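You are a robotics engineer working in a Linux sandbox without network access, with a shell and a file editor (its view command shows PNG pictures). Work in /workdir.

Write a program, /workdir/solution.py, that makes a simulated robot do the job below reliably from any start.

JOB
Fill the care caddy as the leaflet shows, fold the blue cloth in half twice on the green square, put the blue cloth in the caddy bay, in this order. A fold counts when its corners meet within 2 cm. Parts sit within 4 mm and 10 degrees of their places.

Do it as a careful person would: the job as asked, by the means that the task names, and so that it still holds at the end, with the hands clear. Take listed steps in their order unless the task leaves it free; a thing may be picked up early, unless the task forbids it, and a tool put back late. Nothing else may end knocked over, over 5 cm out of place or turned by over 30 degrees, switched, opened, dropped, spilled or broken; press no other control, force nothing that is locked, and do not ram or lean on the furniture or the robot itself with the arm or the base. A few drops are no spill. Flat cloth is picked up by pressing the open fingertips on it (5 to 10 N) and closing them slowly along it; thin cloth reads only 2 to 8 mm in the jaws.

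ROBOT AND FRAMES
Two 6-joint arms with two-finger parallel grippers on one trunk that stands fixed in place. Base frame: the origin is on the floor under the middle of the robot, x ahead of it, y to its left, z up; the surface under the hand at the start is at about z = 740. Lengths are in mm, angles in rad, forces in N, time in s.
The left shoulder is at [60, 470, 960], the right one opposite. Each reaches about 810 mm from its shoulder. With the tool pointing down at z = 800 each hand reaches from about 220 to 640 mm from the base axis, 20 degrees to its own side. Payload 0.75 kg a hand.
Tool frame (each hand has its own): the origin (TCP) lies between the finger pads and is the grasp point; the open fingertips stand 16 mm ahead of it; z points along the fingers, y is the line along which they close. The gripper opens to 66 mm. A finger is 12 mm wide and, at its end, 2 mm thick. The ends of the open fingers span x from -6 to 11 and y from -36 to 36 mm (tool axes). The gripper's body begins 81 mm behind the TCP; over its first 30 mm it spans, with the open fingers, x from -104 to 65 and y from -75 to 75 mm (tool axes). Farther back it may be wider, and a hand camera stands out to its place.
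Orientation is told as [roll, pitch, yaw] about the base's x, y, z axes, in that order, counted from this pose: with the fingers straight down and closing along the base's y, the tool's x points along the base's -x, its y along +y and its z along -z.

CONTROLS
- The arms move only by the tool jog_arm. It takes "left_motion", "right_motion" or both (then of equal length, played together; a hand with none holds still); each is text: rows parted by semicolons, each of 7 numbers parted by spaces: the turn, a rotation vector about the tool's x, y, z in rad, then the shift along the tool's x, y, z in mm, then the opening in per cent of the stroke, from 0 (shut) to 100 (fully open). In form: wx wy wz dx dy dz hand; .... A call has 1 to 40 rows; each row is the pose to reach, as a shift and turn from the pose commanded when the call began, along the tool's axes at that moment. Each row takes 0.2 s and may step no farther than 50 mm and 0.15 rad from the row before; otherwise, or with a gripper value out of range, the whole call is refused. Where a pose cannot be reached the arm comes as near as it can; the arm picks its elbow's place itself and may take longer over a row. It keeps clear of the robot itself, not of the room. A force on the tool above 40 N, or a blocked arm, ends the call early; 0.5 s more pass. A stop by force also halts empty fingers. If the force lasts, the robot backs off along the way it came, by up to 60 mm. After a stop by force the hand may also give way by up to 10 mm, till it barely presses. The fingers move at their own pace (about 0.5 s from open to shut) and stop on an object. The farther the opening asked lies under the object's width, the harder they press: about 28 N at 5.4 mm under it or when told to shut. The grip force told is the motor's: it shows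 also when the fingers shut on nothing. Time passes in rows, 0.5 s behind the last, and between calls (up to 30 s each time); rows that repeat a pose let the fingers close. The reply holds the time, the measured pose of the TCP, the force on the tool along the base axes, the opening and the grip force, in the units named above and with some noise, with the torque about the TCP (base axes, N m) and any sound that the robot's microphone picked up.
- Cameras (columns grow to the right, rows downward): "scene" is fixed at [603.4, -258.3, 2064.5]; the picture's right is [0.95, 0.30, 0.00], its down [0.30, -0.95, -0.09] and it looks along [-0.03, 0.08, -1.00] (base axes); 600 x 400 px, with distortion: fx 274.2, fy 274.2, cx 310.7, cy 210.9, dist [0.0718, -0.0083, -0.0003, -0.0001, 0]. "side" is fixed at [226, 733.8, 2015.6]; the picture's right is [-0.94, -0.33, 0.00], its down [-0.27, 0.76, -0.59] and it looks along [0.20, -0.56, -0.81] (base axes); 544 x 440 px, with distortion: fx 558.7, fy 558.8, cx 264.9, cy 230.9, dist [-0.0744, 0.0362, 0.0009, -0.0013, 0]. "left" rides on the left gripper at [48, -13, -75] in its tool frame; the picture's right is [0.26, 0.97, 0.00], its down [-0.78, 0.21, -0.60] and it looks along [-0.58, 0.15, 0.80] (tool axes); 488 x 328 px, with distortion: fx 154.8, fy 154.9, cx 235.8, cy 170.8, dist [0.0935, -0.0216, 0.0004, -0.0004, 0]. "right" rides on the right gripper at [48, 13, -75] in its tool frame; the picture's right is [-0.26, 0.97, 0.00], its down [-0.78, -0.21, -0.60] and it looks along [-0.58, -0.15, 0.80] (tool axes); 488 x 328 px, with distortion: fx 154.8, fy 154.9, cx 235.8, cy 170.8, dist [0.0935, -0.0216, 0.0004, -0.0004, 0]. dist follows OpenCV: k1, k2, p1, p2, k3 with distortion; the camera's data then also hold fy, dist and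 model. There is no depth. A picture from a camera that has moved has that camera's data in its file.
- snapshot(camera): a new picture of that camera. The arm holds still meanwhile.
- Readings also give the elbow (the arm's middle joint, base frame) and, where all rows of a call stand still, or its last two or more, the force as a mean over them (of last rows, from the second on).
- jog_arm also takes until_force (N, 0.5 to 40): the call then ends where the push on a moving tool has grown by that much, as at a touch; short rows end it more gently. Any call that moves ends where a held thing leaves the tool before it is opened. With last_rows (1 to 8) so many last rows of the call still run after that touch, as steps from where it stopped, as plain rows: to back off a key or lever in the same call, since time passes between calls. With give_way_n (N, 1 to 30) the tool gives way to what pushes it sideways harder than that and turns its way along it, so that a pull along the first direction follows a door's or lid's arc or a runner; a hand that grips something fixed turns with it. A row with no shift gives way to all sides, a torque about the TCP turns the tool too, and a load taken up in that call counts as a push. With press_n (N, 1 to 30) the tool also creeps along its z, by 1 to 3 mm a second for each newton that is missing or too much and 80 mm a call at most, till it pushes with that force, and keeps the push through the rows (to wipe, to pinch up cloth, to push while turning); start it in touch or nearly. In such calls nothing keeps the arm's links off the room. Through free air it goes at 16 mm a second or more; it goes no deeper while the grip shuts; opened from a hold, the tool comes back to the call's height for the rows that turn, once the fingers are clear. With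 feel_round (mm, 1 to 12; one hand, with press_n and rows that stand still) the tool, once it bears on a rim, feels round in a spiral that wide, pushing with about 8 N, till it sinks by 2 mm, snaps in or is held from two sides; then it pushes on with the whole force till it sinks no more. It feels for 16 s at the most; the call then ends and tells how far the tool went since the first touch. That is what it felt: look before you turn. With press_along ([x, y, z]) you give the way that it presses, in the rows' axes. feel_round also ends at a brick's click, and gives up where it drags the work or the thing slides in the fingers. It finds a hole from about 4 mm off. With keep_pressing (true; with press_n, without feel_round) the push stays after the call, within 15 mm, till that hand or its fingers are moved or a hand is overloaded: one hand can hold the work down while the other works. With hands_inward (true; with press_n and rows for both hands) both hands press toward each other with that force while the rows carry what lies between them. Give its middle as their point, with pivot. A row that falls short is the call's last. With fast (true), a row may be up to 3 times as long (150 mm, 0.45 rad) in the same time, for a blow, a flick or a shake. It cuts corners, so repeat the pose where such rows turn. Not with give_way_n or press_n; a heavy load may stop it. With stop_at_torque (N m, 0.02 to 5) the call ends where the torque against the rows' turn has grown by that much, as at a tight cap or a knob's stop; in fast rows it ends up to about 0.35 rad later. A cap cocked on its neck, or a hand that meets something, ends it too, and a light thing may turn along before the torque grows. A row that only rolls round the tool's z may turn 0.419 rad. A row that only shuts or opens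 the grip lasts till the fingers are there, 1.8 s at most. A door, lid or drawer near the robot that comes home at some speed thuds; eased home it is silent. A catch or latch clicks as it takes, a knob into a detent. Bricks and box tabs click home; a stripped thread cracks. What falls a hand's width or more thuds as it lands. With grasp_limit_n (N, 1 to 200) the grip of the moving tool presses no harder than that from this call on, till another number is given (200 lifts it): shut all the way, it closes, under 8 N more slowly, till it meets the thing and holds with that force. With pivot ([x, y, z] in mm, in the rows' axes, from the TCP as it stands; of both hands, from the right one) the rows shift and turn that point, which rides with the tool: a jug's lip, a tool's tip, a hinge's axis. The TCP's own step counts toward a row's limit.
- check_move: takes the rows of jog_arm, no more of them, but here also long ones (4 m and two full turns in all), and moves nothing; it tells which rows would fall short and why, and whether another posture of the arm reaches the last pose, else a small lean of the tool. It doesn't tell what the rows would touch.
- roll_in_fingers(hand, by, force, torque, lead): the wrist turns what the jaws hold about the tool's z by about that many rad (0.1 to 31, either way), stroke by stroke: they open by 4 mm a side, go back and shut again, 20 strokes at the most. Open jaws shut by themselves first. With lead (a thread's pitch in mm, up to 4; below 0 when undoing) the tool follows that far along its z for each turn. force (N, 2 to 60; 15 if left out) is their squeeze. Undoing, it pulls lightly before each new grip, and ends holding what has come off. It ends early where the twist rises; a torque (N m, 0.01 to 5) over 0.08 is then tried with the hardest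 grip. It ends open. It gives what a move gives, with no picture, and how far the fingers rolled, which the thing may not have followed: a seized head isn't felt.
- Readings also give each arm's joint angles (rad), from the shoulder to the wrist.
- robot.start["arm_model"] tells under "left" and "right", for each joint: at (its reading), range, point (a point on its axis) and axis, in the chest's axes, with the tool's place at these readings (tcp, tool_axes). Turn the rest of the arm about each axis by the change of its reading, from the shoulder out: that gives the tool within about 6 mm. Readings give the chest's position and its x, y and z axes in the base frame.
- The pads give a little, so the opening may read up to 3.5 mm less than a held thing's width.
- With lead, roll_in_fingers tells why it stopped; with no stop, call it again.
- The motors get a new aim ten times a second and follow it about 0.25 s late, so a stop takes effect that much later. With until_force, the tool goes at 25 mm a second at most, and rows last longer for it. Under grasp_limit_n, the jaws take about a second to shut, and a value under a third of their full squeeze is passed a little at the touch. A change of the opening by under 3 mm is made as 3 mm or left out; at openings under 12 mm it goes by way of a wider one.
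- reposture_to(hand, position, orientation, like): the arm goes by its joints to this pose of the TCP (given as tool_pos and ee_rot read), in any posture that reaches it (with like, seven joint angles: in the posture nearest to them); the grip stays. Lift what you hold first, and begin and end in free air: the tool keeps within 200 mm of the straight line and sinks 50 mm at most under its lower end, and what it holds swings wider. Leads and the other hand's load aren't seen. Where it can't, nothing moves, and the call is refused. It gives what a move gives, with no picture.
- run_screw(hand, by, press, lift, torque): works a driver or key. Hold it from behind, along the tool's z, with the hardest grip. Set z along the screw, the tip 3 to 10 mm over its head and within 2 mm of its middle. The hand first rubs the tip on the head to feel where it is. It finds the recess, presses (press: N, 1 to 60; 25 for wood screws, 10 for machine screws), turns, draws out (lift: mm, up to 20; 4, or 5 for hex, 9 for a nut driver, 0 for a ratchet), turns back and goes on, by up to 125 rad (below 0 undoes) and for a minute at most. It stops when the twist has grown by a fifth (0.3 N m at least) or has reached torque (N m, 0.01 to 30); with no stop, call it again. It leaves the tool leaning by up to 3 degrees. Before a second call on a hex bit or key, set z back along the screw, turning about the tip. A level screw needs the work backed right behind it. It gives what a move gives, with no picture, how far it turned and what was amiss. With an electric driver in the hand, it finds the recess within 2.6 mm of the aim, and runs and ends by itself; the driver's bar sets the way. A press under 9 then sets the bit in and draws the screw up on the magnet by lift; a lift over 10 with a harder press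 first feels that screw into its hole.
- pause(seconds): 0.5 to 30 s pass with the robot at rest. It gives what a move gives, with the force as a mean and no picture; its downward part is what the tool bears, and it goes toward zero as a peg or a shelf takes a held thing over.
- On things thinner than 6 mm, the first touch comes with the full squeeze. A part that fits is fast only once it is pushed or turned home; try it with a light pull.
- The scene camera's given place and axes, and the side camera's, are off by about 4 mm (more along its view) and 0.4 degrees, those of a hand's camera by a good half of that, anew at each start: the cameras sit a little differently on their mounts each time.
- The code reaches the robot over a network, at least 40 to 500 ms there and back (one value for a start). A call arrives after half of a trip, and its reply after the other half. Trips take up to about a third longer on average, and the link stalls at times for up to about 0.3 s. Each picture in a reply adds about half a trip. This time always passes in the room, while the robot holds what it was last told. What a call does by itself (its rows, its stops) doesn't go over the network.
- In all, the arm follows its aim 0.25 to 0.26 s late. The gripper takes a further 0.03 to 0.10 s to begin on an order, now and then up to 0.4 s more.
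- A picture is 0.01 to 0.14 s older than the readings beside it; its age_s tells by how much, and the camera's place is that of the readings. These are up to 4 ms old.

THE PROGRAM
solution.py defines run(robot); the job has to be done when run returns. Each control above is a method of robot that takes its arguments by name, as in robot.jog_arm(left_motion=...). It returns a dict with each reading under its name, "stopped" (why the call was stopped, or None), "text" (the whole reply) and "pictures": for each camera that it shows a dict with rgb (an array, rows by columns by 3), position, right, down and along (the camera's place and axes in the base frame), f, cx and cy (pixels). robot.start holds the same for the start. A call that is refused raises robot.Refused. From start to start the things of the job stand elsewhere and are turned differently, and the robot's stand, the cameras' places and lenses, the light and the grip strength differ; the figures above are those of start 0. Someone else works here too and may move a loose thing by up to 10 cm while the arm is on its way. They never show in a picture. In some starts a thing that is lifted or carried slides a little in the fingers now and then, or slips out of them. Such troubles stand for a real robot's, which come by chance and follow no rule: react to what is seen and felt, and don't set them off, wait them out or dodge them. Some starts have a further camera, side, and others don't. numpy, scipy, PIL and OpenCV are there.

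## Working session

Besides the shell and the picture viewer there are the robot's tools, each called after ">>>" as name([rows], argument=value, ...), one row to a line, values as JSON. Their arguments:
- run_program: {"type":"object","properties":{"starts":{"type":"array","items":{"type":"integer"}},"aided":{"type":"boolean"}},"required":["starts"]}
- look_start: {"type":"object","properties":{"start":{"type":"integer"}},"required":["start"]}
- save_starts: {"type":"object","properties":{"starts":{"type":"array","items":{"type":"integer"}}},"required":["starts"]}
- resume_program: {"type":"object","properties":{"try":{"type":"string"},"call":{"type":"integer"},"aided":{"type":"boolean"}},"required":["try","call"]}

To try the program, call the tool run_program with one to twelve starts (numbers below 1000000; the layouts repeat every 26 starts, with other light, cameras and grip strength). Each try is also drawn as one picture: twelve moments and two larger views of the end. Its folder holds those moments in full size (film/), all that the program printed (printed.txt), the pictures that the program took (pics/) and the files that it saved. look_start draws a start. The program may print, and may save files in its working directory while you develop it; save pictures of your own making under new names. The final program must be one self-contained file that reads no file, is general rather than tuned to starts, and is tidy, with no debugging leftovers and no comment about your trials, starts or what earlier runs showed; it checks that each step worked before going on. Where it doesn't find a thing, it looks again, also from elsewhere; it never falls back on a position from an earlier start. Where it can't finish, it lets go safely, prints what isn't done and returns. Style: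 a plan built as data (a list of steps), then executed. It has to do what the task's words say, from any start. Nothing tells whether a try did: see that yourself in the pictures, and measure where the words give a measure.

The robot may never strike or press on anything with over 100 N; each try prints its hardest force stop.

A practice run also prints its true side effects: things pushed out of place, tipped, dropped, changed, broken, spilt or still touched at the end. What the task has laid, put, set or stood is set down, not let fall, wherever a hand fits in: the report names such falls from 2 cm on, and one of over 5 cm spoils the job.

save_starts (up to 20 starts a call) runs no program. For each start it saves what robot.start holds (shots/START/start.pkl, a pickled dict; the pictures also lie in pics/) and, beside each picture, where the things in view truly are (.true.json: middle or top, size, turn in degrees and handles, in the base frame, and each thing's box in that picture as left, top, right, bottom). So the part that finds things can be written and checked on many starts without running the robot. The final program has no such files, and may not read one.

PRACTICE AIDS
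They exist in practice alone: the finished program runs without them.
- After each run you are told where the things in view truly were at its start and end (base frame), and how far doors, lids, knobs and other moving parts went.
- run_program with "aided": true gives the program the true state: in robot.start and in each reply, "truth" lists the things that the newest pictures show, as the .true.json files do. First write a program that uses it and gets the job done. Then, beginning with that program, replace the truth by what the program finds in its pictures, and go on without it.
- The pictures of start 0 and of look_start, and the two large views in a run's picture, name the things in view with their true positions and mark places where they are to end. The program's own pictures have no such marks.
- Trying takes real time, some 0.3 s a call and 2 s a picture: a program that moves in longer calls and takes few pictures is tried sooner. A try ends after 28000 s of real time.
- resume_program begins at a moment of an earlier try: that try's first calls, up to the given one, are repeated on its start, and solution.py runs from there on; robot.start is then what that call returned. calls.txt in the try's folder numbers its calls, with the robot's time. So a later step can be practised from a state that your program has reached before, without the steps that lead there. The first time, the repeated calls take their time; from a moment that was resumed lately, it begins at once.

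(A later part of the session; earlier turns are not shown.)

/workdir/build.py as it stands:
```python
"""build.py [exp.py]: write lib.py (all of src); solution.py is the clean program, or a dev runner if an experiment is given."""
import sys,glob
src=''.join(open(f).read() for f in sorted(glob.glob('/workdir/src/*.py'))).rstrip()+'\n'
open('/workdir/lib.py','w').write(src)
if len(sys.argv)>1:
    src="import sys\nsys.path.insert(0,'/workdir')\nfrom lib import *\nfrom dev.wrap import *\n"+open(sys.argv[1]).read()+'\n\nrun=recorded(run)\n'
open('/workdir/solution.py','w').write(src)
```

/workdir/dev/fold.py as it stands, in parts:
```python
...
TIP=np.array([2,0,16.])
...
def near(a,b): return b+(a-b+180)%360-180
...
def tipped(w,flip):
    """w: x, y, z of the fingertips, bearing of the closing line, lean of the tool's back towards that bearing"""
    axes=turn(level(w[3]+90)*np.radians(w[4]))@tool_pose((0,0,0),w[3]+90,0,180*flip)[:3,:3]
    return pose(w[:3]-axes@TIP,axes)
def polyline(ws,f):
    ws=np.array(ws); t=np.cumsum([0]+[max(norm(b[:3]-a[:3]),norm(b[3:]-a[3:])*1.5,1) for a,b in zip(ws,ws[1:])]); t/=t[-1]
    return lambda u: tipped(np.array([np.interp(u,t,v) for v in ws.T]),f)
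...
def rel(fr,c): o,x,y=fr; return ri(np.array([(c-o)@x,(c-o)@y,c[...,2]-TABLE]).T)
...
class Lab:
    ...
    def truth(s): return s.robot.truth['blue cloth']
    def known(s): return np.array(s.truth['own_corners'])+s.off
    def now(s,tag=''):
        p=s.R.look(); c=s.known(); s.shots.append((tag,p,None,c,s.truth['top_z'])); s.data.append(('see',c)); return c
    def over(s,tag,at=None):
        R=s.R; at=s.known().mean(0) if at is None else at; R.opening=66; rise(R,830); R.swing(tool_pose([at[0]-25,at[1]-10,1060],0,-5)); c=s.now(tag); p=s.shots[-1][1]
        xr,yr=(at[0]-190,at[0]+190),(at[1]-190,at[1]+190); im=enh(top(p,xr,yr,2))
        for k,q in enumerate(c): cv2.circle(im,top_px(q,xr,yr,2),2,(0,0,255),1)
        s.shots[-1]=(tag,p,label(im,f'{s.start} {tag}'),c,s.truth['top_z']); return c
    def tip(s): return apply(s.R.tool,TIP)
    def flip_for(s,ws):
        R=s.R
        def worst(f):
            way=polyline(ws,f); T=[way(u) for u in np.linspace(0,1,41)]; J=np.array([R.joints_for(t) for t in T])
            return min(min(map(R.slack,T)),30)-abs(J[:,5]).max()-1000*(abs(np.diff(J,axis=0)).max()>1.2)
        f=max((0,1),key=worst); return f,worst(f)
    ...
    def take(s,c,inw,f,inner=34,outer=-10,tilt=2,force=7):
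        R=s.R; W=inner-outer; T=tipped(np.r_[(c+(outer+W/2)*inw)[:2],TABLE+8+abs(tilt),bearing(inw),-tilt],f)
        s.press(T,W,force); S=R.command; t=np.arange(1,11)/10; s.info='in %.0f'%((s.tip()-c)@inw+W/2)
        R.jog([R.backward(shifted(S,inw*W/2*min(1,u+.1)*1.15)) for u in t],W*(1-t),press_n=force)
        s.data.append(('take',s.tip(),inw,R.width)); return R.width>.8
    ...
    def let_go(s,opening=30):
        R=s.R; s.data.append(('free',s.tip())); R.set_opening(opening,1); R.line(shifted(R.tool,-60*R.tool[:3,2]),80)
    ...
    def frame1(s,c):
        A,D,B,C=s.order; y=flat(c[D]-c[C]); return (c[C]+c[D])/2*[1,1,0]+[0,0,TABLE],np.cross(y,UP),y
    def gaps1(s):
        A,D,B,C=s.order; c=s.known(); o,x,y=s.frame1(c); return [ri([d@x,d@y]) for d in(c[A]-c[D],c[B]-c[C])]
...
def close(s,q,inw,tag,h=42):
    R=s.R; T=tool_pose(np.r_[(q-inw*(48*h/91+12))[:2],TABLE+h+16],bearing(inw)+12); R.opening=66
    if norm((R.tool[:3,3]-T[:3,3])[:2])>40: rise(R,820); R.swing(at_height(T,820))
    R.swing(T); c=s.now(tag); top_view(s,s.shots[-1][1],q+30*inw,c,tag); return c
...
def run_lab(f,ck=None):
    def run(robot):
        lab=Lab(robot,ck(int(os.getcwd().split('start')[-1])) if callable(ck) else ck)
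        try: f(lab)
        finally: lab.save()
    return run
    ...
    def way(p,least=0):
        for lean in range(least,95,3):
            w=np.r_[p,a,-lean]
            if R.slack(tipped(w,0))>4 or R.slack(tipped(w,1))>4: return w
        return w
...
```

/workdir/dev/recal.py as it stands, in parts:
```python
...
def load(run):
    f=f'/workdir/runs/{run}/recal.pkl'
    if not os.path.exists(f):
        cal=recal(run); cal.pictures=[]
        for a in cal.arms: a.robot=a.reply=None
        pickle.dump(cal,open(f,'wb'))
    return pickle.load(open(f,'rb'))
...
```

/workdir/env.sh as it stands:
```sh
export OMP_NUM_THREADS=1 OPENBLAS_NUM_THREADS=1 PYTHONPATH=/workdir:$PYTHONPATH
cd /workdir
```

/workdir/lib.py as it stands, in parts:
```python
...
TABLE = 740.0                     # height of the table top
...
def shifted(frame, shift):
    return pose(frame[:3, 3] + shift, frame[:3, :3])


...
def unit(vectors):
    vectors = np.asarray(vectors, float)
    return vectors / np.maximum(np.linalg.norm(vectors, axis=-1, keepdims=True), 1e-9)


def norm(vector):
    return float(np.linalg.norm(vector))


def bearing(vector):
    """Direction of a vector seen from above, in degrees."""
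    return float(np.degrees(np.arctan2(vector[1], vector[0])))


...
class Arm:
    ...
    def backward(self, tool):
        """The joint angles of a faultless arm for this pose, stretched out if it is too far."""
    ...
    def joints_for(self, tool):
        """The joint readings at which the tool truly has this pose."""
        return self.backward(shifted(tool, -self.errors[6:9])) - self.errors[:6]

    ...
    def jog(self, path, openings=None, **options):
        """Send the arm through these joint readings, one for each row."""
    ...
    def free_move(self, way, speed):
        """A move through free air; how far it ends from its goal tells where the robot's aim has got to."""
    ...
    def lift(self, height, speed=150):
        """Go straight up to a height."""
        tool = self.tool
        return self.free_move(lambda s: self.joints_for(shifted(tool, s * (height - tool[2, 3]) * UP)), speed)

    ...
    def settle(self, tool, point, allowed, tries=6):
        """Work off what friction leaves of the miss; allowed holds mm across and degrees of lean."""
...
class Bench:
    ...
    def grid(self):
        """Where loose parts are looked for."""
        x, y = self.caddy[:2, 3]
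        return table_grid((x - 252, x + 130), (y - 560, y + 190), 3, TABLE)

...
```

>>> run_program(starts=[5,7,18,27,31,34,44,50,83,85], aided=true)

```text
start 5: the program ran to its end; ended at 269 s after 119 calls; force stops 0; side effects: none; picture: runs/054_start5/film.png
truly, at the start (base frame, mm): grease tub middle [310.0, 216.0, 764.0], turned 100.0 degrees; oil bottle middle [394.0, -87.0, 785.0], turned 147.0 degrees; red nozzle brush middle [308.0, -87.0, 793.0], turned -75.0 degrees; yellow nozzle brush middle [391.0, -194.0, 793.0], turned -64.0 degrees; purple nozzle brush middle [361.0, 33.0, 793.0], turned -57.0 degrees; grease tub lid middle [294.0, 75.0, 746.0], turned 90.0 degrees; oil bottle cap middle [338.0, -228.0, 749.0], turned 133.0 degrees; blue cloth middle [576.0, -182.0, 741.0], its own corners [[425.0, -46.0, 751.0], [438.0, -324.0, 741.0], [720.0, -314.0, 741.0], [704.0, -33.0, 743.0]], 100% lying open; green square top [577.0, -565.0, 740.0], turned 90.0 degrees; caddy bay top [512.0, 50.0, 744.0], turned 90.0 degrees; care caddy middle [512.0, 105.0, 750.0], turned -90.0 degrees
truly, at the end (base frame, mm): grease tub middle [310.0, 216.0, 764.0], turned 100.0 degrees; oil bottle middle [394.0, -87.0, 785.0], turned 147.0 degrees; red nozzle brush middle [308.0, -87.0, 793.0], turned -75.0 degrees; yellow nozzle brush middle [391.0, -194.0, 793.0], turned -64.0 degrees; purple nozzle brush middle [361.0, 33.0, 793.0], turned -57.0 degrees; grease tub lid middle [294.0, 75.0, 746.0], turned 90.0 degrees; oil bottle cap middle [338.0, -228.0, 749.0], turned 133.0 degrees; blue cloth middle [380.0, -458.0, 744.0], its own corners [[334.0, -315.0, 741.0], [315.0, -585.0, 741.0], [305.0, -585.0, 741.0], [340.0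, -325.0, 743.0]], 50% lying open; green square top [577.0, -565.0, 740.0], turned 90.0 degrees; caddy bay top [512.0, 50.0, 744.0], turned 90.0 degrees; seal tin middle [472.0, 667.0, 750.0], turned -78.0 degrees; fuse carton middle [562.0, 663.0, 750.0], turned -96.0 degrees; white spares box right front ear middle [480.0, 770.0, 741.0], turned to -0.0 degrees (shut 90.0, open 0.0); care caddy middle [512.0, 105.0, 750.0], turned -90.0 degrees; filter cartridge middle [652.0, 668.0, 750.0], turned -90.0 degrees
truly, parts that move: white spares box right front ear turns from 90 (shut) to 0 (open) degrees: -0 at the start, -0 to -0 on the way, -0 at the end
calibrated on 17 pictures; 89% of the left camera's edges fit, 68% of the right camera's edges fit
one in 34 1.9 [[5, -2], [-34, 5]] 33.0
cB [-34, 5, 1] tilt 2 w 2.1 grip [24, 24] held [3, -2, -1] bottom [9, -8, 1] [11, -9] [11, -9] tip [25, 24, 22] -> [-2, -9, 1] [[-6, -19], [-2, -9]] 32.0
cA [-6, 19, 1] tilt 0.7 w 2.5 grip [26, 22] held [0, 2, -3] bottom [11, 4, 1] [11, 4] [10, 4] tip [29, 20, 21] -> [12, 10, 3] [[12, -10], [-7, -4]] 34.0
cA [12, 10, 3] tilt 0.7 w 2.1 grip [24, 23] held [-1, 2, 6] bottom [2, -3, 1] [4, -8] [4, -8] tip [23, 27, 20] -> [7, 10, 3] [[7, -10], [-10, -1]] 33.0
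calls 119 wall 294 cpu 8

start 7: the program ran to its end; ended at 265 s after 119 calls; force stops 0; side effects: none; picture: runs/054_start7/film.png
truly, at the start (base frame, mm): grease tub middle [356.0, 228.0, 764.0], turned 39.0 degrees; oil bottle middle [407.0, 60.0, 785.0], turned 23.0 degrees; red nozzle brush middle [392.0, -102.0, 793.0], turned -92.0 degrees; yellow nozzle brush middle [427.0, -226.0, 793.0], turned -94.0 degrees; purple nozzle brush middle [388.0, -36.0, 793.0], turned -79.0 degrees; grease tub lid middle [385.0, 130.0, 746.0], turned -162.0 degrees; oil bottle cap middle [409.0, -152.0, 749.0], turned 113.0 degrees; blue cloth middle [618.0, -195.0, 741.0], its own corners [[468.0, -53.0, 741.0], [476.0, -334.0, 741.0], [759.0, -332.0, 741.0], [752.0, -51.0, 743.0]], 100% lying open; green square top [627.0, -565.0, 740.0], turned 90.0 degrees; caddy bay top [562.0, 50.0, 744.0], turned 90.0 degrees; care caddy middle [562.0, 105.0, 750.0], turned -90.0 degrees
truly, at the end (base frame, mm): grease tub middle [356.0, 228.0, 764.0], turned 39.0 degrees; oil bottle middle [407.0, 60.0, 785.0], turned 23.0 degrees; red nozzle brush middle [392.0, -102.0, 793.0], turned -92.0 degrees; yellow nozzle brush middle [427.0, -226.0, 793.0], turned -94.0 degrees; purple nozzle brush middle [388.0, -36.0, 793.0], turned -79.0 degrees; grease tub lid middle [385.0, 130.0, 746.0], turned -162.0 degrees; oil bottle cap middle [409.0, -152.0, 749.0], turned 113.0 degrees; blue cloth middle [414.0, -456.0, 743.0], its own corners [[358.0, -318.0, 741.0], [349.0, -588.0, 741.0], [337.0, -580.0, 741.0], [366.0, -325.0, 743.0]], 52% lying open; green square top [627.0, -565.0, 740.0], turned 90.0 degrees; caddy bay top [562.0, 50.0, 744.0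], turned 90.0 degrees; seal tin middle [522.0, 667.0, 750.0], turned -78.0 degrees; fuse carton middle [612.0, 663.0, 750.0], turned -96.0 degrees
truly, parts that move: white spares box right front ear turns from 90 (shut) to 0 (open) degrees: -0 at the start, -0 to -0 on the way, -0 at the end
calibrated on 17 pictures; 88% of the left camera's edges fit, 78% of the right camera's edges fit
one in 34 2.2 [[-3, -1], [-23, 2]] 18.0
cB [-23, 2, 1] tilt 2 w 2.1 grip [26, 24] held [-4, 3, 13] bottom [3, -6, 1] [3, -7] [3, -7] tip [28, 24, 20] -> [-2, -5, 10] [[-13, -13], [-2, -5]] 19.0
cA [-13, 13, 3] tilt 0.7 w 2.7 grip [24, 23] held [0, -1, 0] bottom [0, 0, 1] [-1, -4] [-1, -4] tip [25, 27, 19] -> [7, 13, 3] [[7, -13], [-7, 1]] 20.0
cA [7, 13, 3] tilt 0.7 w 2.1 grip [24, 22] held [0, 0, 7] bottom [6, 3, 1] [2, -7] [2, -7] tip [28, 31, 20] -> [8, 7, 3] [[8, -7], [-12, 8]] 20.0
calls 119 wall 294 cpu 9

start 18: the program ran to its end; ended at 282 s after 109 calls; force stops 0; side effects: none; picture: runs/054_start18/film.png
truly, at the start (base frame, mm): grease tub middle [316.0, 222.0, 764.0], turned -99.0 degrees; oil bottle middle [379.0, -41.0, 785.0], turned 152.0 degrees; red nozzle brush middle [286.0, -123.0, 793.0], turned -121.0 degrees; yellow nozzle brush middle [343.0, -230.0, 793.0], turned -63.0 degrees; purple nozzle brush middle [282.0, -62.0, 793.0], turned -103.0 degrees; grease tub lid middle [363.0, 36.0, 746.0], turned 99.0 degrees; oil bottle cap middle [374.0, 186.0, 749.0], turned 131.0 degrees; blue cloth middle [495.0, -223.0, 741.0], its own corners [[364.0, -64.0, 741.0], [336.0, -344.0, 741.0], [618.0, -376.0, 741.0], [645.0, -97.0, 743.0]], 100% lying open; green square top [577.0, -565.0, 740.0], turned 90.0 degrees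; caddy bay top [512.0, 50.0, 744.0], turned 90.0 degrees; care caddy middle [512.0, 105.0, 750.0], turned -90.0 degrees
truly, at the end (base frame, mm): grease tub middle [316.0, 222.0, 764.0], turned -99.0 degrees; oil bottle middle [379.0, -41.0, 785.0], turned 152.0 degrees; red nozzle brush middle [286.0, -123.0, 793.0], turned -121.0 degrees; yellow nozzle brush middle [343.0, -230.0, 793.0], turned -63.0 degrees; purple nozzle brush middle [282.0, -62.0, 793.0], turned -103.0 degrees; grease tub lid middle [363.0, 36.0, 746.0], turned 99.0 degrees; oil bottle cap middle [374.0, 186.0, 749.0], turned 131.0 degrees; blue cloth middle [371.0, -440.0, 744.0], its own corners [[320.0, -295.0, 741.0], [308.0, -572.0, 741.0], [300.0, -576.0, 742.0], [334.0, -309.0, 743.0]], 51% lying open; green square top [577.0, -565.0, 740.0], turned 90.0 degrees; caddy bay top [512.0, 50.0, 744.0], turned 90.0 degrees; seal tin middle [472.0, 667.0, 750.0], turned -78.0 degrees; fuse carton middle [562.0, 663.0, 750.0], turned -96.0 degrees; white spares box right front ear middle [480.0, 770.0, 741.0], turned to -0.0 degrees (shut 90.0, open 0.0); care caddy middle [512.0, 105.0, 750.0], turned -90.0 degrees; filter cartridge middle [652.0, 668.0, 750.0], turned -90.0 degrees
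truly, parts that move: white spares box right front ear turns from 90 (shut) to 0 (open) degrees: -0 at the start, -0 to -0 on the way, -0 at the end
calibrated on 17 pictures; 86% of the left camera's edges fit, 72% of the right camera's edges fit
one in 31 2.0 [[15, -9], [-9, -2]] 36.0
cA [15, 9, 3] tilt 0.7 w 2.2 grip [25, 24] held [-2, 4, 2] bottom [3, 9, 1] [3, 8] [3, 8] tip [25, 25, 21] -> [15, 9, 3] [[15, -9], [-9, -3]] 32.0
cA [15, 9, 3] tilt 0.7 w 2.5 grip [25, 24] held [1, 1, 0] bottom [2, 2, 1] [-1, -4] [-1, -4] tip [27, 29, 19] -> [14, 12, 3] [[14, -12], [-8, -3]] 31.0
cA [14, 12, 3] tilt 0.7 w 2.2 grip [23, 22] held [0, 3, 0] bottom [1, 1, 1] [-1, -7] [-1, -7] tip [26, 30, 20] -> [15, 13, 3] [[15, -13], [-8, -4]] 30.0
calls 109 wall 315 cpu 8

start 27: the program ran to its end; ended at 290 s after 113 calls; force stops 0; side effects: none; picture: runs/054_start27/film.png
truly, at the start (base frame, mm): grease tub middle [318.0, 280.0, 764.0], turned 23.0 degrees; oil bottle middle [314.0, 113.0, 785.0], turned -151.0 degrees; red nozzle brush middle [277.0, -146.0, 793.0], turned -61.0 degrees; yellow nozzle brush middle [325.0, -76.0, 793.0], turned -124.0 degrees; purple nozzle brush middle [327.0, 33.0, 793.0], turned -76.0 degrees; grease tub lid middle [275.0, 195.0, 746.0], turned 81.0 degrees; oil bottle cap middle [294.0, -17.0, 749.0], turned 88.0 degrees; blue cloth middle [452.0, -188.0, 741.0], its own corners [[265.0, -106.0, 741.0], [363.0, -365.0, 741.0], [630.0, -271.0, 741.0], [529.0, -8.0, 743.0]], 100% lying open; green square top [527.0, -515.0, 740.0], turned 90.0 degrees; caddy bay top [462.0, 100.0, 744.0], turned 90.0 degrees; care caddy middle [462.0, 155.0, 750.0], turned -90.0 degrees
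truly, at the end (base frame, mm): grease tub middle [318.0, 280.0, 764.0], turned 23.0 degrees; oil bottle middle [314.0, 113.0, 785.0], turned -151.0 degrees; red nozzle brush middle [277.0, -146.0, 793.0], turned -61.0 degrees; yellow nozzle brush middle [325.0, -76.0, 793.0], turned -124.0 degrees; purple nozzle brush middle [327.0, 33.0, 793.0], turned -76.0 degrees; grease tub lid middle [275.0, 195.0, 746.0], turned 81.0 degrees; oil bottle cap middle [294.0, -17.0, 749.0], turned 88.0 degrees; blue cloth middle [373.0, -433.0, 743.0], its own corners [[326.0, -291.0, 741.0], [297.0, -560.0, 741.0], [295.0, -566.0, 743.0], [331.0, -302.0, 743.0]], 52% lying open; green square top [527.0, -515.0, 740.0], turned 90.0 degrees; caddy bay top [462.0, 100.0, 744.0], turned 90.0 degrees; care caddy middle [462.0, 155.0, 750.0], turned -90.0 degrees; fuse carton middle [512.0, 713.0, 750.0], turned -96.0 degrees; filter cartridge middle [602.0, 718.0, 750.0], turned -90.0 degrees
truly, parts that move: white spares box right front ear turns from 90 (shut) to 0 (open) degrees: -0 at the start, -0 to -0 on the way, -0 at the end
calibrated on 17 pictures; 89% of the left camera's edges fit, 84% of the right camera's edges fit
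one in 33 2.5 [[5, -11], [0, -7]] 22.0
cA [5, 11, 3] tilt 0.7 w 2.5 grip [27, 22] held [-2, 1, 1] bottom [5, 4, 1] [7, 0] [3, -6] tip [30, 31, 21] -> [6, 14, 3] [[6, -14], [-1, -7]] 21.0
cA [6, 14, 3] tilt 0.7 w 2.5 grip [26, 23] held [-1, -1, 7] bottom [5, 0, 1] [8, -5] [8, -5] tip [24, 28, 21] -> [6, 12, 3] [[6, -12], [-1, -6]] 22.0
cA [6, 12, 3] tilt 0.7 w 2.5 grip [25, 22] held [-1, 0, 7] bottom [3, 1, 1] [6, -4] [6, -4] tip [24, 26, 21] -> [6, 10, 3] [[6, -10], [-1, -6]] 23.0
calls 113 wall 335 cpu 9

start 31: the program ran to its end; ended at 251 s after 104 calls; force stops 0; side effects: none; picture: runs/054_start31/film.png
truly, at the start (base frame, mm): grease tub middle [310.0, 216.0, 764.0], turned 100.0 degrees; oil bottle middle [394.0, -87.0, 785.0], turned 147.0 degrees; red nozzle brush middle [308.0, -87.0, 793.0], turned -75.0 degrees; yellow nozzle brush middle [391.0, -194.0, 793.0], turned -64.0 degrees; purple nozzle brush middle [361.0, 33.0, 793.0], turned -57.0 degrees; grease tub lid middle [294.0, 75.0, 746.0], turned 90.0 degrees; oil bottle cap middle [338.0, -228.0, 749.0], turned 133.0 degrees; blue cloth middle [576.0, -182.0, 741.0], its own corners [[425.0, -46.0, 751.0], [438.0, -324.0, 741.0], [720.0, -314.0, 741.0], [704.0, -33.0, 743.0]], 100% lying open; green square top [577.0, -565.0, 740.0], turned 90.0 degrees; caddy bay top [512.0, 50.0, 744.0], turned 90.0 degrees; care caddy middle [512.0, 105.0, 750.0], turned -90.0 degrees
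truly, at the end (base frame, mm): grease tub middle [310.0, 216.0, 764.0], turned 100.0 degrees; oil bottle middle [394.0, -87.0, 785.0], turned 147.0 degrees; red nozzle brush middle [308.0, -87.0, 793.0], turned -75.0 degrees; yellow nozzle brush middle [391.0, -194.0, 793.0], turned -64.0 degrees; purple nozzle brush middle [361.0, 33.0, 793.0], turned -57.0 degrees; grease tub lid middle [294.0, 75.0, 746.0], turned 90.0 degrees; oil bottle cap middle [338.0, -228.0, 749.0], turned 133.0 degrees; blue cloth middle [360.0, -441.0, 743.0], its own corners [[294.0, -314.0, 741.0], [302.0, -581.0, 741.0], [303.0, -581.0, 743.0], [318.0, -342.0, 750.0]], 51% lying open; green square top [577.0, -565.0, 740.0], turned 90.0 degrees; caddy bay top [512.0, 50.0, 744.0], turned 90.0 degrees; seal tin middle [472.0, 667.0, 750.0], turned -78.0 degrees; fuse carton middle [562.0, 663.0, 750.0], turned -96.0 degrees; care caddy middle [512.0, 105.0, 750.0], turned -90.0 degrees
truly, parts that move: white spares box right front ear turns from 90 (shut) to 0 (open) degrees: -0 at the start, -0 to -0 on the way, -0 at the end
calibrated on 17 pictures; 87% of the left camera's edges fit, 70% of the right camera's edges fit
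one in 35 1.9 [[14, -3], [1, 1]] 18.0
cA [14, 3, 3] tilt 0.7 w 1.9 grip [26, 24] held [-1, 3, 9] bottom [4, 5, 1] [2, 4] [3, 4] tip [26, 24, 21] -> [12, 9, 3] [[12, -9], [1, 1]] 18.0
cA [12, 9, 3] tilt 0.7 w 2.0 grip [26, 23] held [3, 1, 3] bottom [-1, 2, 1] [-9, -3] [-9, -3] tip [33, 28, 21] -> [24, 18, 2] [[24, -18], [1, 0]] 18.0
cA [24, 18, 2] tilt 0.7 w 2.2 grip [27, 22] held [0, 5, -18] bottom [11, 5, 1] [3, -3] [2, -3] tip [35, 29, 21] -> [23, 29, 10] [[23, -29], [1, 0]] 18.0
calls 104 wall 285 cpu 9

start 34: the program ran to its end; ended at 277 s after 108 calls; force stops 0; side effects: none; picture: runs/054_start34/film.png
truly, at the start (base frame, mm): grease tub middle [379.0, 282.0, 764.0], turned 115.0 degrees; oil bottle middle [372.0, -158.0, 785.0], turned 141.0 degrees; red nozzle brush middle [346.0, 0.0, 793.0], turned -84.0 degrees; yellow nozzle brush middle [412.0, -78.0, 793.0], turned -108.0 degrees; purple nozzle brush middle [459.0, -55.0, 793.0], turned -61.0 degrees; grease tub lid middle [375.0, 120.0, 746.0], turned 73.0 degrees; oil bottle cap middle [383.0, 200.0, 749.0], turned 123.0 degrees; blue cloth middle [621.0, -150.0, 741.0], its own corners [[481.0, 1.0, 741.0], [470.0, -280.0, 741.0], [753.0, -296.0, 741.0], [764.0, -15.0, 743.0]], 100% lying open; green square top [627.0, -515.0, 740.0], turned 90.0 degrees; caddy bay top [562.0, 100.0, 744.0], turned 90.0 degrees; care caddy middle [562.0, 155.0, 750.0], turned -90.0 degrees
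truly, at the end (base frame, mm): grease tub middle [379.0, 282.0, 764.0], turned 115.0 degrees; oil bottle middle [372.0, -158.0, 785.0], turned 141.0 degrees; red nozzle brush middle [346.0, 0.0, 793.0], turned -84.0 degrees; yellow nozzle brush middle [412.0, -78.0, 793.0], turned -108.0 degrees; purple nozzle brush middle [459.0, -55.0, 793.0], turned -61.0 degrees; grease tub lid middle [375.0, 120.0, 746.0], turned 73.0 degrees; oil bottle cap middle [383.0, 200.0, 749.0], turned 123.0 degrees; blue cloth middle [389.0, -414.0, 742.0], its own corners [[298.0, -295.0, 741.0], [348.0, -562.0, 741.0], [354.0, -562.0, 742.0], [330.0, -310.0, 742.0]], 53% lying open; green square top [627.0, -515.0, 740.0], turned 90.0 degrees; caddy bay top [562.0, 100.0, 744.0], turned 90.0 degrees; seal tin middle [522.0, 717.0, 750.0], turned -78.0 degrees; care caddy middle [562.0, 155.0, 750.0], turned -90.0 degrees; fuse carton middle [612.0, 713.0, 750.0], turned -96.0 degrees
truly, parts that move: white spares box right front ear turns from 90 (shut) to 0 (open) degrees: -0 at the start, -0 to -0 on the way, -0 at the end
calibrated on 17 pictures; 79% of the left camera's edges fit, 78% of the right camera's edges fit
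one in 33 1.9 [[18, -5], [6, 3]] 17.0
cA [18, 5, 3] tilt 0.7 w 2.2 grip [25, 22] held [-1, 0, 2] bottom [4, 4, 1] [-2, 2] [-2, 2] tip [31, 24, 20] -> [18, 8, 3] [[18, -8], [7, 2]] 16.0
cA [18, 8, 3] tilt 0.7 w 2.4 grip [28, 22] held [-2, 2, 8] bottom [-1, 2, 1] [-13, -3] [-13, -3] tip [39, 29, 19] -> [16, 11, 3] [[16, -11], [6, 0]] 16.0
cA [16, 11, 3] tilt 0.7 w 2.0 grip [22, 22] held [1, -2, 2] bottom [-4, 0, 1] [-21, -9] [-21, -8] tip [37, 32, 20] -> [29, 21, 2] [[29, -21], [6, -1]] 16.0
calls 108 wall 306 cpu 9

start 44: the program ran to its end; ended at 280 s after 108 calls; force stops 0; side effects: none; picture: runs/054_start44/film.png
truly, at the start (base frame, mm): grease tub middle [316.0, 222.0, 764.0], turned -99.0 degrees; oil bottle middle [379.0, -41.0, 785.0], turned 152.0 degrees; red nozzle brush middle [286.0, -123.0, 793.0], turned -121.0 degrees; yellow nozzle brush middle [343.0, -230.0, 793.0], turned -63.0 degrees; purple nozzle brush middle [282.0, -62.0, 793.0], turned -103.0 degrees; grease tub lid middle [363.0, 36.0, 746.0], turned 99.0 degrees; oil bottle cap middle [374.0, 186.0, 749.0], turned 131.0 degrees; blue cloth middle [495.0, -223.0, 741.0], its own corners [[364.0, -64.0, 741.0], [336.0, -344.0, 741.0], [618.0, -376.0, 741.0], [645.0, -97.0, 743.0]], 100% lying open; green square top [577.0, -565.0, 740.0], turned 90.0 degrees; caddy bay top [512.0, 50.0, 744.0], turned 90.0 degrees; care caddy middle [512.0, 105.0, 750.0], turned -90.0 degrees
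truly, at the end (base frame, mm): grease tub middle [316.0, 222.0, 764.0], turned -99.0 degrees; oil bottle middle [379.0, -41.0, 785.0], turned 152.0 degrees; red nozzle brush middle [286.0, -123.0, 793.0], turned -121.0 degrees; yellow nozzle brush middle [343.0, -230.0, 793.0], turned -63.0 degrees; purple nozzle brush middle [282.0, -62.0, 793.0], turned -103.0 degrees; grease tub lid middle [363.0, 36.0, 746.0], turned 99.0 degrees; oil bottle cap middle [374.0, 186.0, 749.0], turned 131.0 degrees; blue cloth middle [361.0, -453.0, 745.0], its own corners [[298.0, -315.0, 741.0], [303.0, -581.0, 741.0], [305.0, -585.0, 742.0], [318.0, -329.0, 743.0]], 49% lying open; green square top [577.0, -565.0, 740.0], turned 90.0 degrees; caddy bay top [512.0, 50.0, 744.0], turned 90.0 degrees; seal tin middle [472.0, 667.0, 750.0], turned -78.0 degrees; fuse carton middle [562.0, 663.0, 750.0], turned -96.0 degrees; care caddy middle [512.0, 105.0, 750.0], turned -90.0 degrees; filter cartridge middle [652.0, 668.0, 750.0], turned -90.0 degrees
truly, parts that move: white spares box right front ear turns from 90 (shut) to 0 (open) degrees: -0 at the start, -0 to -0 on the way, -0 at the end
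calibrated on 17 pictures; 87% of the left camera's edges fit, 73% of the right camera's edges fit
one in 35 1.8 [[22, -1], [-21, 8]] 37.0
cB [-21, 8, 1] tilt 2 w 2.4 grip [25, 25] held [0, -2, -1] bottom [4, -3, 1] [4, -3] [4, -3] tip [27, 24, 21] -> [3, -3, 1] [[13, -12], [3, -3]] 37.0
cA [13, 12, 3] tilt 0.7 w 1.8 grip [26, 24] held [-6, 8, 5] bottom [5, 7, 1] [4, 6] [4, 6] tip [28, 24, 22] -> [12, 13, 3] [[12, -13], [2, -4]] 35.0
cA [12, 13, 3] tilt 0.7 w 2.8 grip [24, 24] held [0, 1, 5] bottom [-3, -1, 1] [-9, -5] [-9, -5] tip [28, 28, 21] -> [20, 14, 3] [[20, -14], [2, -4]] 35.0
calls 108 wall 325 cpu 9

start 50: the program ran to its end; ended at 293 s after 109 calls; force stops 0; side effects: none; picture: runs/054_start50/film.png
truly, at the start (base frame, mm): grease tub middle [373.0, 199.0, 764.0], turned 75.0 degrees; oil bottle middle [365.0, 24.0, 785.0], turned -178.0 degrees; red nozzle brush middle [331.0, -69.0, 793.0], turned -57.0 degrees; yellow nozzle brush middle [345.0, -159.0, 793.0], turned -97.0 degrees; purple nozzle brush middle [284.0, -88.0, 793.0], turned -58.0 degrees; grease tub lid middle [318.0, 100.0, 746.0], turned 104.0 degrees; oil bottle cap middle [329.0, -208.0, 749.0], turned 140.0 degrees; blue cloth middle [506.0, -219.0, 741.0], its own corners [[357.0, -76.0, 741.0], [363.0, -357.0, 741.0], [646.0, -356.0, 741.0], [641.0, -76.0, 743.0]], 100% lying open; green square top [577.0, -565.0, 740.0], turned 90.0 degrees; caddy bay top [512.0, 50.0, 744.0], turned 90.0 degrees; care caddy middle [512.0, 105.0, 750.0], turned -90.0 degrees
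truly, at the end (base frame, mm): grease tub middle [373.0, 199.0, 764.0], turned 75.0 degrees; oil bottle middle [365.0, 24.0, 785.0], turned -178.0 degrees; red nozzle brush middle [331.0, -69.0, 793.0], turned -57.0 degrees; yellow nozzle brush middle [345.0, -159.0, 793.0], turned -97.0 degrees; purple nozzle brush middle [284.0, -88.0, 793.0], turned -58.0 degrees; grease tub lid middle [318.0, 100.0, 746.0], turned 104.0 degrees; oil bottle cap middle [329.0, -207.0, 749.0], turned 101.0 degrees; blue cloth middle [369.0, -455.0, 745.0], its own corners [[316.0, -301.0, 741.0], [310.0, -572.0, 741.0], [300.0, -586.0, 750.0], [327.0, -319.0, 743.0]], 51% lying open; green square top [577.0, -565.0, 740.0], turned 90.0 degrees; caddy bay top [512.0, 50.0, 744.0], turned 90.0 degrees; seal tin middle [472.0, 668.0, 750.0], turned -78.0 degrees; care caddy middle [512.0, 105.0, 750.0], turned -90.0 degrees
truly, parts that move: white spares box right front ear turns from 90 (shut) to 0 (open) degrees: -0 at the start, -0 to -0 on the way, -0 at the end
calibrated on 17 pictures; 82% of the left camera's edges fit, 78% of the right camera's edges fit
one in 33 1.9 [[19, -7], [-22, 3]] 41.0
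cB [-22, 3, 1] tilt 2 w 1.9 grip [27, 25] held [-1, 3, 23] bottom [-2, 0, 1] [-2, 0] [-2, 0] tip [24, 25, 21] -> [-1, -2, 21] [[14, -14], [-1, -2]] 41.0
cB [-1, -2, 21] tilt 0.7 w 1.9 grip [24, 24] held [0, 2, 22] bottom [4, 1, 1] [4, 0] [4, -1] tip [23, 26, 20] -> [-5, -7, 20] [[13, -15], [-5, -7]] 41.0
cB [-5, -7, 20] tilt 0.7 w 1.9 grip [24, 25] held [1, 2, 22] bottom [1, 1, 1] [1, 0] [1, 0] tip [24, 25, 22] -> [-10, -14, 10] [[11, -18], [-10, -14]] 40.0
calls 109 wall 346 cpu 9

start 83: the program ran to its end; ended at 251 s after 107 calls; force stops 0; side effects: none; picture: runs/054_start83/film.png
truly, at the start (base frame, mm): grease tub middle [310.0, 216.0, 764.0], turned 100.0 degrees; oil bottle middle [394.0, -87.0, 785.0], turned 147.0 degrees; red nozzle brush middle [308.0, -87.0, 793.0], turned -75.0 degrees; yellow nozzle brush middle [391.0, -194.0, 793.0], turned -64.0 degrees; purple nozzle brush middle [361.0, 33.0, 793.0], turned -57.0 degrees; grease tub lid middle [294.0, 75.0, 746.0], turned 90.0 degrees; oil bottle cap middle [338.0, -228.0, 749.0], turned 133.0 degrees; blue cloth middle [576.0, -182.0, 741.0], its own corners [[425.0, -46.0, 751.0], [438.0, -324.0, 741.0], [720.0, -314.0, 741.0], [704.0, -33.0, 743.0]], 100% lying open; green square top [577.0, -565.0, 740.0], turned 90.0 degrees; caddy bay top [512.0, 50.0, 744.0], turned 90.0 degrees; care caddy middle [512.0, 105.0, 750.0], turned -90.0 degrees
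truly, at the end (base frame, mm): grease tub middle [310.0, 216.0, 764.0], turned 100.0 degrees; oil bottle middle [394.0, -87.0, 785.0], turned 147.0 degrees; red nozzle brush middle [308.0, -87.0, 793.0], turned -75.0 degrees; yellow nozzle brush middle [391.0, -194.0, 793.0], turned -64.0 degrees; purple nozzle brush middle [361.0, 33.0, 793.0], turned -57.0 degrees; grease tub lid middle [294.0, 75.0, 746.0], turned 90.0 degrees; oil bottle cap middle [338.0, -228.0, 749.0], turned 133.0 degrees; blue cloth middle [360.0, -405.0, 744.0], its own corners [[271.0, -272.0, 741.0], [318.0, -549.0, 741.0], [320.0, -547.0, 743.0], [307.0, -277.0, 743.0]], 48% lying open; green square top [577.0, -565.0, 740.0], turned 90.0 degrees; caddy bay top [512.0, 50.0, 744.0], turned 90.0 degrees; seal tin middle [472.0, 667.0, 750.0], turned -78.0 degrees; fuse carton middle [562.0, 663.0, 750.0], turned -96.0 degrees; filter cartridge middle [652.0, 668.0, 750.0], turned -90.0 degrees; care caddy middle [512.0, 105.0, 750.0], turned -90.0 degrees
truly, parts that move: white spares box right front ear turns from 90 (shut) to 0 (open) degrees: -0 at the start, -0 to -0 on the way, -0 at the end
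calibrated on 17 pictures; 83% of the left camera's edges fit, 76% of the right camera's edges fit
one in 32 2.0 [[32, -7], [2, 2]] 39.0
cA [32, 7, 3] tilt 0.7 w 2.0 grip [25, 22] held [-1, 2, 0] bottom [2, -2, 1] [-18, -9] [-18, -9] tip [44, 31, 19] -> [34, 15, 2] [[34, -15], [2, 1]] 36.0
cA [34, 15, 2] tilt 0.7 w 2.8 grip [27, 22] held [-1, 1, 0] bottom [0, -1, 1] [-14, -5] [-14, -5] tip [39, 27, 20] -> [37, 11, 3] [[37, -11], [2, 1]] 29.0
cA [37, 11, 3] tilt 0.7 w 2.0 grip [25, 22] held [0, 1, 2] bottom [0, -1, 1] [-16, -3] [-16, -3] tip [38, 27, 20] -> [35, 11, 3] [[35, -11], [2, 2]] 28.0
calls 107 wall 290 cpu 9

start 85: the program ran to its end; ended at 276 s after 114 calls; force stops 0; side effects: none; picture: runs/054_start85/film.png
truly, at the start (base frame, mm): grease tub middle [356.0, 228.0, 764.0], turned 39.0 degrees; oil bottle middle [407.0, 60.0, 785.0], turned 23.0 degrees; red nozzle brush middle [392.0, -102.0, 793.0], turned -92.0 degrees; yellow nozzle brush middle [427.0, -226.0, 793.0], turned -94.0 degrees; purple nozzle brush middle [388.0, -36.0, 793.0], turned -79.0 degrees; grease tub lid middle [385.0, 130.0, 746.0], turned -162.0 degrees; oil bottle cap middle [409.0, -152.0, 749.0], turned 113.0 degrees; blue cloth middle [618.0, -195.0, 741.0], its own corners [[468.0, -53.0, 741.0], [476.0, -334.0, 741.0], [759.0, -332.0, 741.0], [752.0, -51.0, 743.0]], 100% lying open; green square top [627.0, -565.0, 740.0], turned 90.0 degrees; caddy bay top [562.0, 50.0, 744.0], turned 90.0 degrees; care caddy middle [562.0, 105.0, 750.0], turned -90.0 degrees
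truly, at the end (base frame, mm): grease tub middle [356.0, 228.0, 764.0], turned 39.0 degrees; oil bottle middle [407.0, 60.0, 785.0], turned 23.0 degrees; red nozzle brush middle [392.0, -102.0, 793.0], turned -92.0 degrees; yellow nozzle brush middle [427.0, -226.0, 793.0], turned -94.0 degrees; purple nozzle brush middle [388.0, -36.0, 793.0], turned -79.0 degrees; grease tub lid middle [385.0, 130.0, 746.0], turned -162.0 degrees; oil bottle cap middle [409.0, -152.0, 749.0], turned 113.0 degrees; blue cloth middle [408.0, -416.0, 743.0], its own corners [[396.0, -268.0, 741.0], [345.0, -501.0, 741.0], [331.0, -506.0, 745.0], [388.0, -291.0, 748.0]], 51% lying open; green square top [627.0, -565.0, 740.0], turned 90.0 degrees; caddy bay top [562.0, 50.0, 744.0], turned 90.0 degrees; seal tin middle [522.0, 667.0, 750.0], turned -78.0 degrees; fuse carton middle [612.0, 663.0, 750.0], turned -96.0 degrees; white spares box right front ear middle [530.0, 770.0, 741.0], turned to -0.0 degrees (shut 90.0, open 0.0)
truly, parts that move: white spares box right front ear turns from 90 (shut) to 0 (open) degrees: -0 at the start, -0 to -0 on the way, -0 at the end
calibrated on 17 pictures; 81% of the left camera's edges fit, 77% of the right camera's edges fit
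one in 33 2.0 [[13, -14], [22, -9]] 21.0
cB [22, -9, 2] tilt 0.7 w 3.1 grip [26, 23] held [-2, 1, 1] bottom [16, 53, 31] [14, 81] [19, 64] tip [24, 10, 19] -> [-25, -27, 2] [[9, -18], [-25, -27]] 26.0
cB [-25, -27, 2] tilt 2 w 2.0 grip [25, 26] held [5, -5, 19] bottom [-2, -1, 1] [-2, -2] [-2, -3] tip [24, 28, 21] -> [-11, -8, 4] [[8, -19], [-11, -8]] 21.0
cA [8, 19, 3] tilt 0.7 w 2.7 grip [25, 21] held [-1, 0, 1] bottom [50, 32, 36] [86, 42] [62, -4] tip [28, 51, 19] -> [-3, 24, 8] [[-3, -24], [-13, -8]] 22.0
calls 114 wall 352 cpu 9
```

```bash
cd /workdir; . ./env.sh; cat sim/o9o1.log sim/o9u1.log; python - <<'E'
from dev.fold import *
import glob
ims=[]
for st in (5,7,18,27,31,34,44,50,83,85):
    S=pickle.load(open(f'/workdir/runs/054_start{st}/shots.pkl','rb'))[0]
    ims+=[t[2] for t in S if t[0]=='one']
for st in (5,7):
    S=pickle.load(open(f'/workdir/runs/054_start{st}/shots.pkl','rb'))[0]
    ims+=[t[2] for t in S if t[0]=='end']
grid(ims,6,sc=1.15)
E
```

```text
28
[[50, 50, 50, 45, 0], [100, 80, 90, 45, 0], [50, 45, 60, 45, 0], [15, 15, 15, 45, -15]] 130
-37>28/30/27 -19>21/12/20 -28>17/7/15 -22>5/8/27 -35>21/25/22 -24>12/12/26 -35>27/13/27 -34>13/9/16 -35>23/8/25 -23>10/12/24 -32>14/15/32 -21>23/8/20 -37>25/27/25 -26>11/6/11 -23>13/6/10 -23>26/16/24 -16>9/7/25 -36>24/18/22 -35>19/23/21 -20>8/16/18 -35>21/15/24 -16>21/8/23 -22>27/14/25 -27>9/5/19 -21>15/5/25 -34>12/12/32 -25>17/14/26 -24>18/7/16
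it 20 best 16.9 median 39.7 sigma 0.54 t 234
[[77, 45, 70, 58, 0], [126, 111, 98, 71, 0], [60, 43, 36, 58, 0], [16, 22, 15, 45, -15]] 60
-37>42/3/34 -19>10/5/9 -28>10/4/8 -22>2/6/27 -35>17/4/14 -24>16/4/35 -35>32/3/29 -34>12/6/10 -35>23/7/24 -23>20/12/21 -32>17/9/32 -21>20/8/17 -37>30/4/23 -26>1/2/2 -23>8/4/6 -23>26/8/22 -16>7/7/25 -36>25/10/22 -35>21/7/19 -20>12/8/22 -35>25/4/29 -16>11/3/10 -22>23/11/20 -27>14/3/13 -21>15/5/23 -34>14/0/33 -25>26/11/27 -24>15/3/13
81
[[70, 60, 50, 45, 0], [30, 55, 80, 45, 0], [10, 35, 55, 45, 0], [15, 15, 15, 45, -15]] 130
43>4/4/4 18>6/13/12 41>7/9/16 18>3/5/5 50>16/4/12 34>2/3/3 13>3/5/19 30>6/4/6 47>1/2/2 16>7/8/13 18>6/8/22 47>2/8/22 37>5/2/16 36>1/1/1 34>1/1/1 34>7/4/25 30>7/8/16
it 20 best 11.9 median 18.6 sigma 0.42 t 182
[[76, 39, 57, 42, 0], [40, 68, 61, 38, 0], [22, 35, 37, 42, 0], [18, 17, 15, 45, -15]] 127
43>2/2/2 18>3/4/3 41>4/4/10 18>1/2/2 50>10/1/8 34>1/1/3 13>4/1/12 30>1/1/1 47>1/0/5 16>3/3/4 18>5/2/15 47>4/3/13 37>8/3/17 36>3/3/2 34>4/3/4 34>1/2/18 30>2/2/9
it 40 best 2.6 median 14.7 sigma 0.42 t 310
[[82, 32, 54, 42, 0], [40, 61, 63, 39, 0], [27, 40, 50, 42, 0], [18, 18, 15, 45, -15]] 112
43>1/1/1 18>2/3/2 41>4/4/14 18>3/1/1 50>6/0/5 34>0/0/2 13>3/0/12 30>0/1/1 47>1/3/4 16>4/1/4 18>1/1/14 47>6/4/12 37>6/3/19 36>3/3/3 34>5/4/4 34>1/1/17 30>0/1/7
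it 60 best 8.6 median 13.2 sigma 0.31 t 438
[[80, 41, 53, 40, 0], [44, 56, 63, 35, 0], [33, 32, 53, 40, 0], [17, 19, 15, 45, -15]] 118
43>1/1/1 18>3/3/3 41>3/3/11 18>2/0/1 50>11/0/8 34>1/1/1 13>4/0/13 30>0/0/1 47>1/5/5 16>4/2/4 18>5/0/14 47>6/3/13 37>6/1/19 36>2/2/2 34>5/4/4 34>1/1/17 30>2/1/9
```

View /workdir/v/a.png

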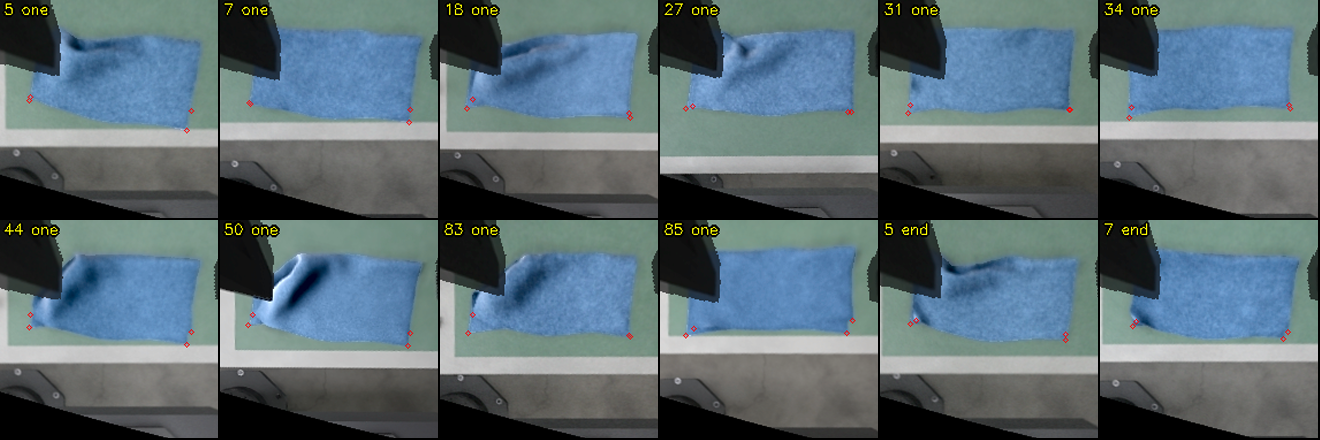

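```bash
cd /workdir; . ./env.sh; grep -H 'checkpoint.* one' runs/054_*/full.txt | sed 's/runs.//;s/.full.txt:== checkpoint//' | tr '\n' ';'
cat >> dev/fold.py <<'E'
def glide(s,ws,f,speed):
    """like go, but learns where the robot's aim has got to"""
    R=s.R; ws=[np.r_[s.tip(),ws[0][3:]],*ws[1:]]; way=polyline(ws,f); ok=R.free_move(lambda u:R.joints_for(way(u)),speed); s.data.append(('go',np.array(ws),speed,s.tip())); return ok
def frames(s):
    A,D,B,C=s.order
    def frame(j,sg):
        def f(c): o,x,y=s.frame1(c); return c[j]*[1,1,0]+[0,0,TABLE],x,sg*y
        return f
    return {'A':(A,D,frame(D,-1)),'B':(B,C,frame(C,1))}
def unpinch(s,inw,W=44):
    R=s.R; S=R.command; t=np.arange(1,4)/3; s.data.append(('free',s.tip())); R.jog([R.backward(shifted(S,-inw*W/2*u)) for u in t],W*t); R.lift(800,100)
def pull(s,n,W,tilt=.7,end=(24,24,11),inw=None,speed=118):
    R=s.R; k,j,frame=frames(s)[n]; c=s.known(); fr=frame(c); o,x,y=fr; dia=unit(x+y); inw=dia if inw is None else inw; b=bearing(inw); e=near(bearing(dia),b); before=rel(fr,c[k])
    at=lambda o,w:np.r_[(o+w[0]*x+w[1]*y)[:2],TABLE+w[2],e,-tilt]
    ws=[np.r_[(c[k]+34*inw)[:2],TABLE+3,b,-tilt]]+[at(o,w) for w in W]; f,sl=s.flip_for(ws+[at(o,end)])
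    if not s.take(c[k],inw,f,tilt=tilt): print(n,before,'EMPTY',rel(fr,s.now()[k])); s.let_go(40); close(s,o,dia,'c'+n); return
    w=R.width; glide(s,ws,f,speed); c=s.now(n+' high'); high=rel(fr,c[k]-s.tip()+o); moved=rel(fr,c[j]); t1=rel(fr,s.tip())
    G=at(c[j],end); glide(s,[ws[-1],G],f,85); R.settle(tipped(G,f),TIP,(1.5,3),2); c=s.now(n+' low'); fr2=frame(c); tip=s.tip()
    unpinch(s,dia); c=close(s,fr2[0],dia,'c'+n); fr3=frame(c)
    print(n,before,'w',w,'held',high,'at',t1,'bottom',moved,rel(fr,fr2[0])[:2],'tip',rel(fr3,tip),'->',rel(fr3,c[k]),s.gaps1(),s.truth['top_z']-TABLE)
def ck_named(run,name):
    import re
    def f(st):
        n=[int(m) for m in re.findall(rf'== checkpoint (\d+) {name}\b',open(f'/workdir/runs/{run:03d}_start{st}/full.txt').read())][-1]; return f'/workdir/runs/{run:03d}_start{st}/ck_{n:04d}.pkl'
    return f
E
cat > exp/fold9.py <<'E'
from dev.fold import *
W=[[87,46,58],[51,61,68],[36,37,58]]
def main(s):
    F=frames(s)
    for t in range(3):
        c=s.known(); e={n:np.array(rel(f(c),c[k])[:2]) for n,(k,j,f) in F.items()}; n=max(e,key=lambda n:norm(e[n]))
        if not 5<norm(e[n])<90: break
        pull(s,n,W,2 if e[n][0]<-18 else .7)
    s.over('end')
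run=run_lab(main,ck_named(54,'one'))
E
python build.py exp/fold9.py
```

```text
054_start18 63 one;054_start27 71 one;054_start31 62 one;054_start34 64 one;054_start44 63 one;054_start5 73 one;054_start50 60 one;054_start7 71 one;054_start83 62 one;054_start85 71 one;
```

>>> resume_program(try="054_start34", call=64, aided=true)

```text
start 34: the program ran to its end; ended at 298 s after 48 calls; force stops 0; side effects: none; picture: runs/055_start34/film.png
truly, at the start (base frame, mm): grease tub middle [379.0, 282.0, 764.0], turned 115.0 degrees; oil bottle middle [372.0, -158.0, 785.0], turned 141.0 degrees; red nozzle brush middle [346.0, 0.0, 793.0], turned -84.0 degrees; yellow nozzle brush middle [412.0, -78.0, 793.0], turned -108.0 degrees; purple nozzle brush middle [459.0, -55.0, 793.0], turned -61.0 degrees; grease tub lid middle [375.0, 120.0, 746.0], turned 73.0 degrees; oil bottle cap middle [383.0, 200.0, 749.0], turned 123.0 degrees; blue cloth middle [621.0, -150.0, 741.0], its own corners [[481.0, 1.0, 741.0], [470.0, -280.0, 741.0], [753.0, -296.0, 741.0], [764.0, -15.0, 743.0]], 100% lying open; green square top [627.0, -515.0, 740.0], turned 90.0 degrees; caddy bay top [562.0, 100.0, 744.0], turned 90.0 degrees; care caddy middle [562.0, 155.0, 750.0], turned -90.0 degrees
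truly, at the end (base frame, mm): grease tub middle [379.0, 282.0, 764.0], turned 115.0 degrees; oil bottle middle [372.0, -158.0, 785.0], turned 141.0 degrees; red nozzle brush middle [346.0, 0.0, 793.0], turned -84.0 degrees; yellow nozzle brush middle [412.0, -78.0, 793.0], turned -108.0 degrees; purple nozzle brush middle [459.0, -55.0, 793.0], turned -61.0 degrees; grease tub lid middle [375.0, 120.0, 746.0], turned 73.0 degrees; oil bottle cap middle [383.0, 200.0, 749.0], turned 123.0 degrees; blue cloth middle [378.0, -407.0, 743.0], its own corners [[284.0, -294.0, 741.0], [348.0, -558.0, 741.0], [344.0, -554.0, 742.0], [306.0, -298.0, 743.0]], 53% lying open; green square top [627.0, -515.0, 740.0], turned 90.0 degrees; caddy bay top [562.0, 100.0, 744.0], turned 90.0 degrees; seal tin middle [522.0, 717.0, 750.0], turned -78.0 degrees; care caddy middle [562.0, 155.0, 750.0], turned -90.0 degrees; fuse carton middle [612.0, 713.0, 750.0], turned -96.0 degrees
truly, parts that move: white spares box right front ear turns from 90 (shut) to 0 (open) degrees: -0 at the start, -0 to -0 on the way, -0 at the end
A [18, 5, 3] w 2.7 held [-1, 1, 1] at [36, 39, 65] bottom [6, 3, 1] [-3, 4] tip [32, 24, 12] -> [17, 12, 3] [[17, -12], [5, 2]] 16.0
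A [17, 12, 3] w 2.6 held [-1, 1, 3] at [35, 36, 65] bottom [-5, -7, 1] [-14, -13] tip [32, 31, 13] -> [11, 12, 3] [[11, -12], [-1, -1]] 22.0
A [11, 12, 3] w 2.4 held [-1, 0, 1] at [37, 37, 66] bottom [-14, -3, 1] [-33, -3] tip [40, 29, 12] -> [20, 9, 3] [[20, -9], [-3, 5]] 23.0
calls 48 wall 163 cpu 1
```

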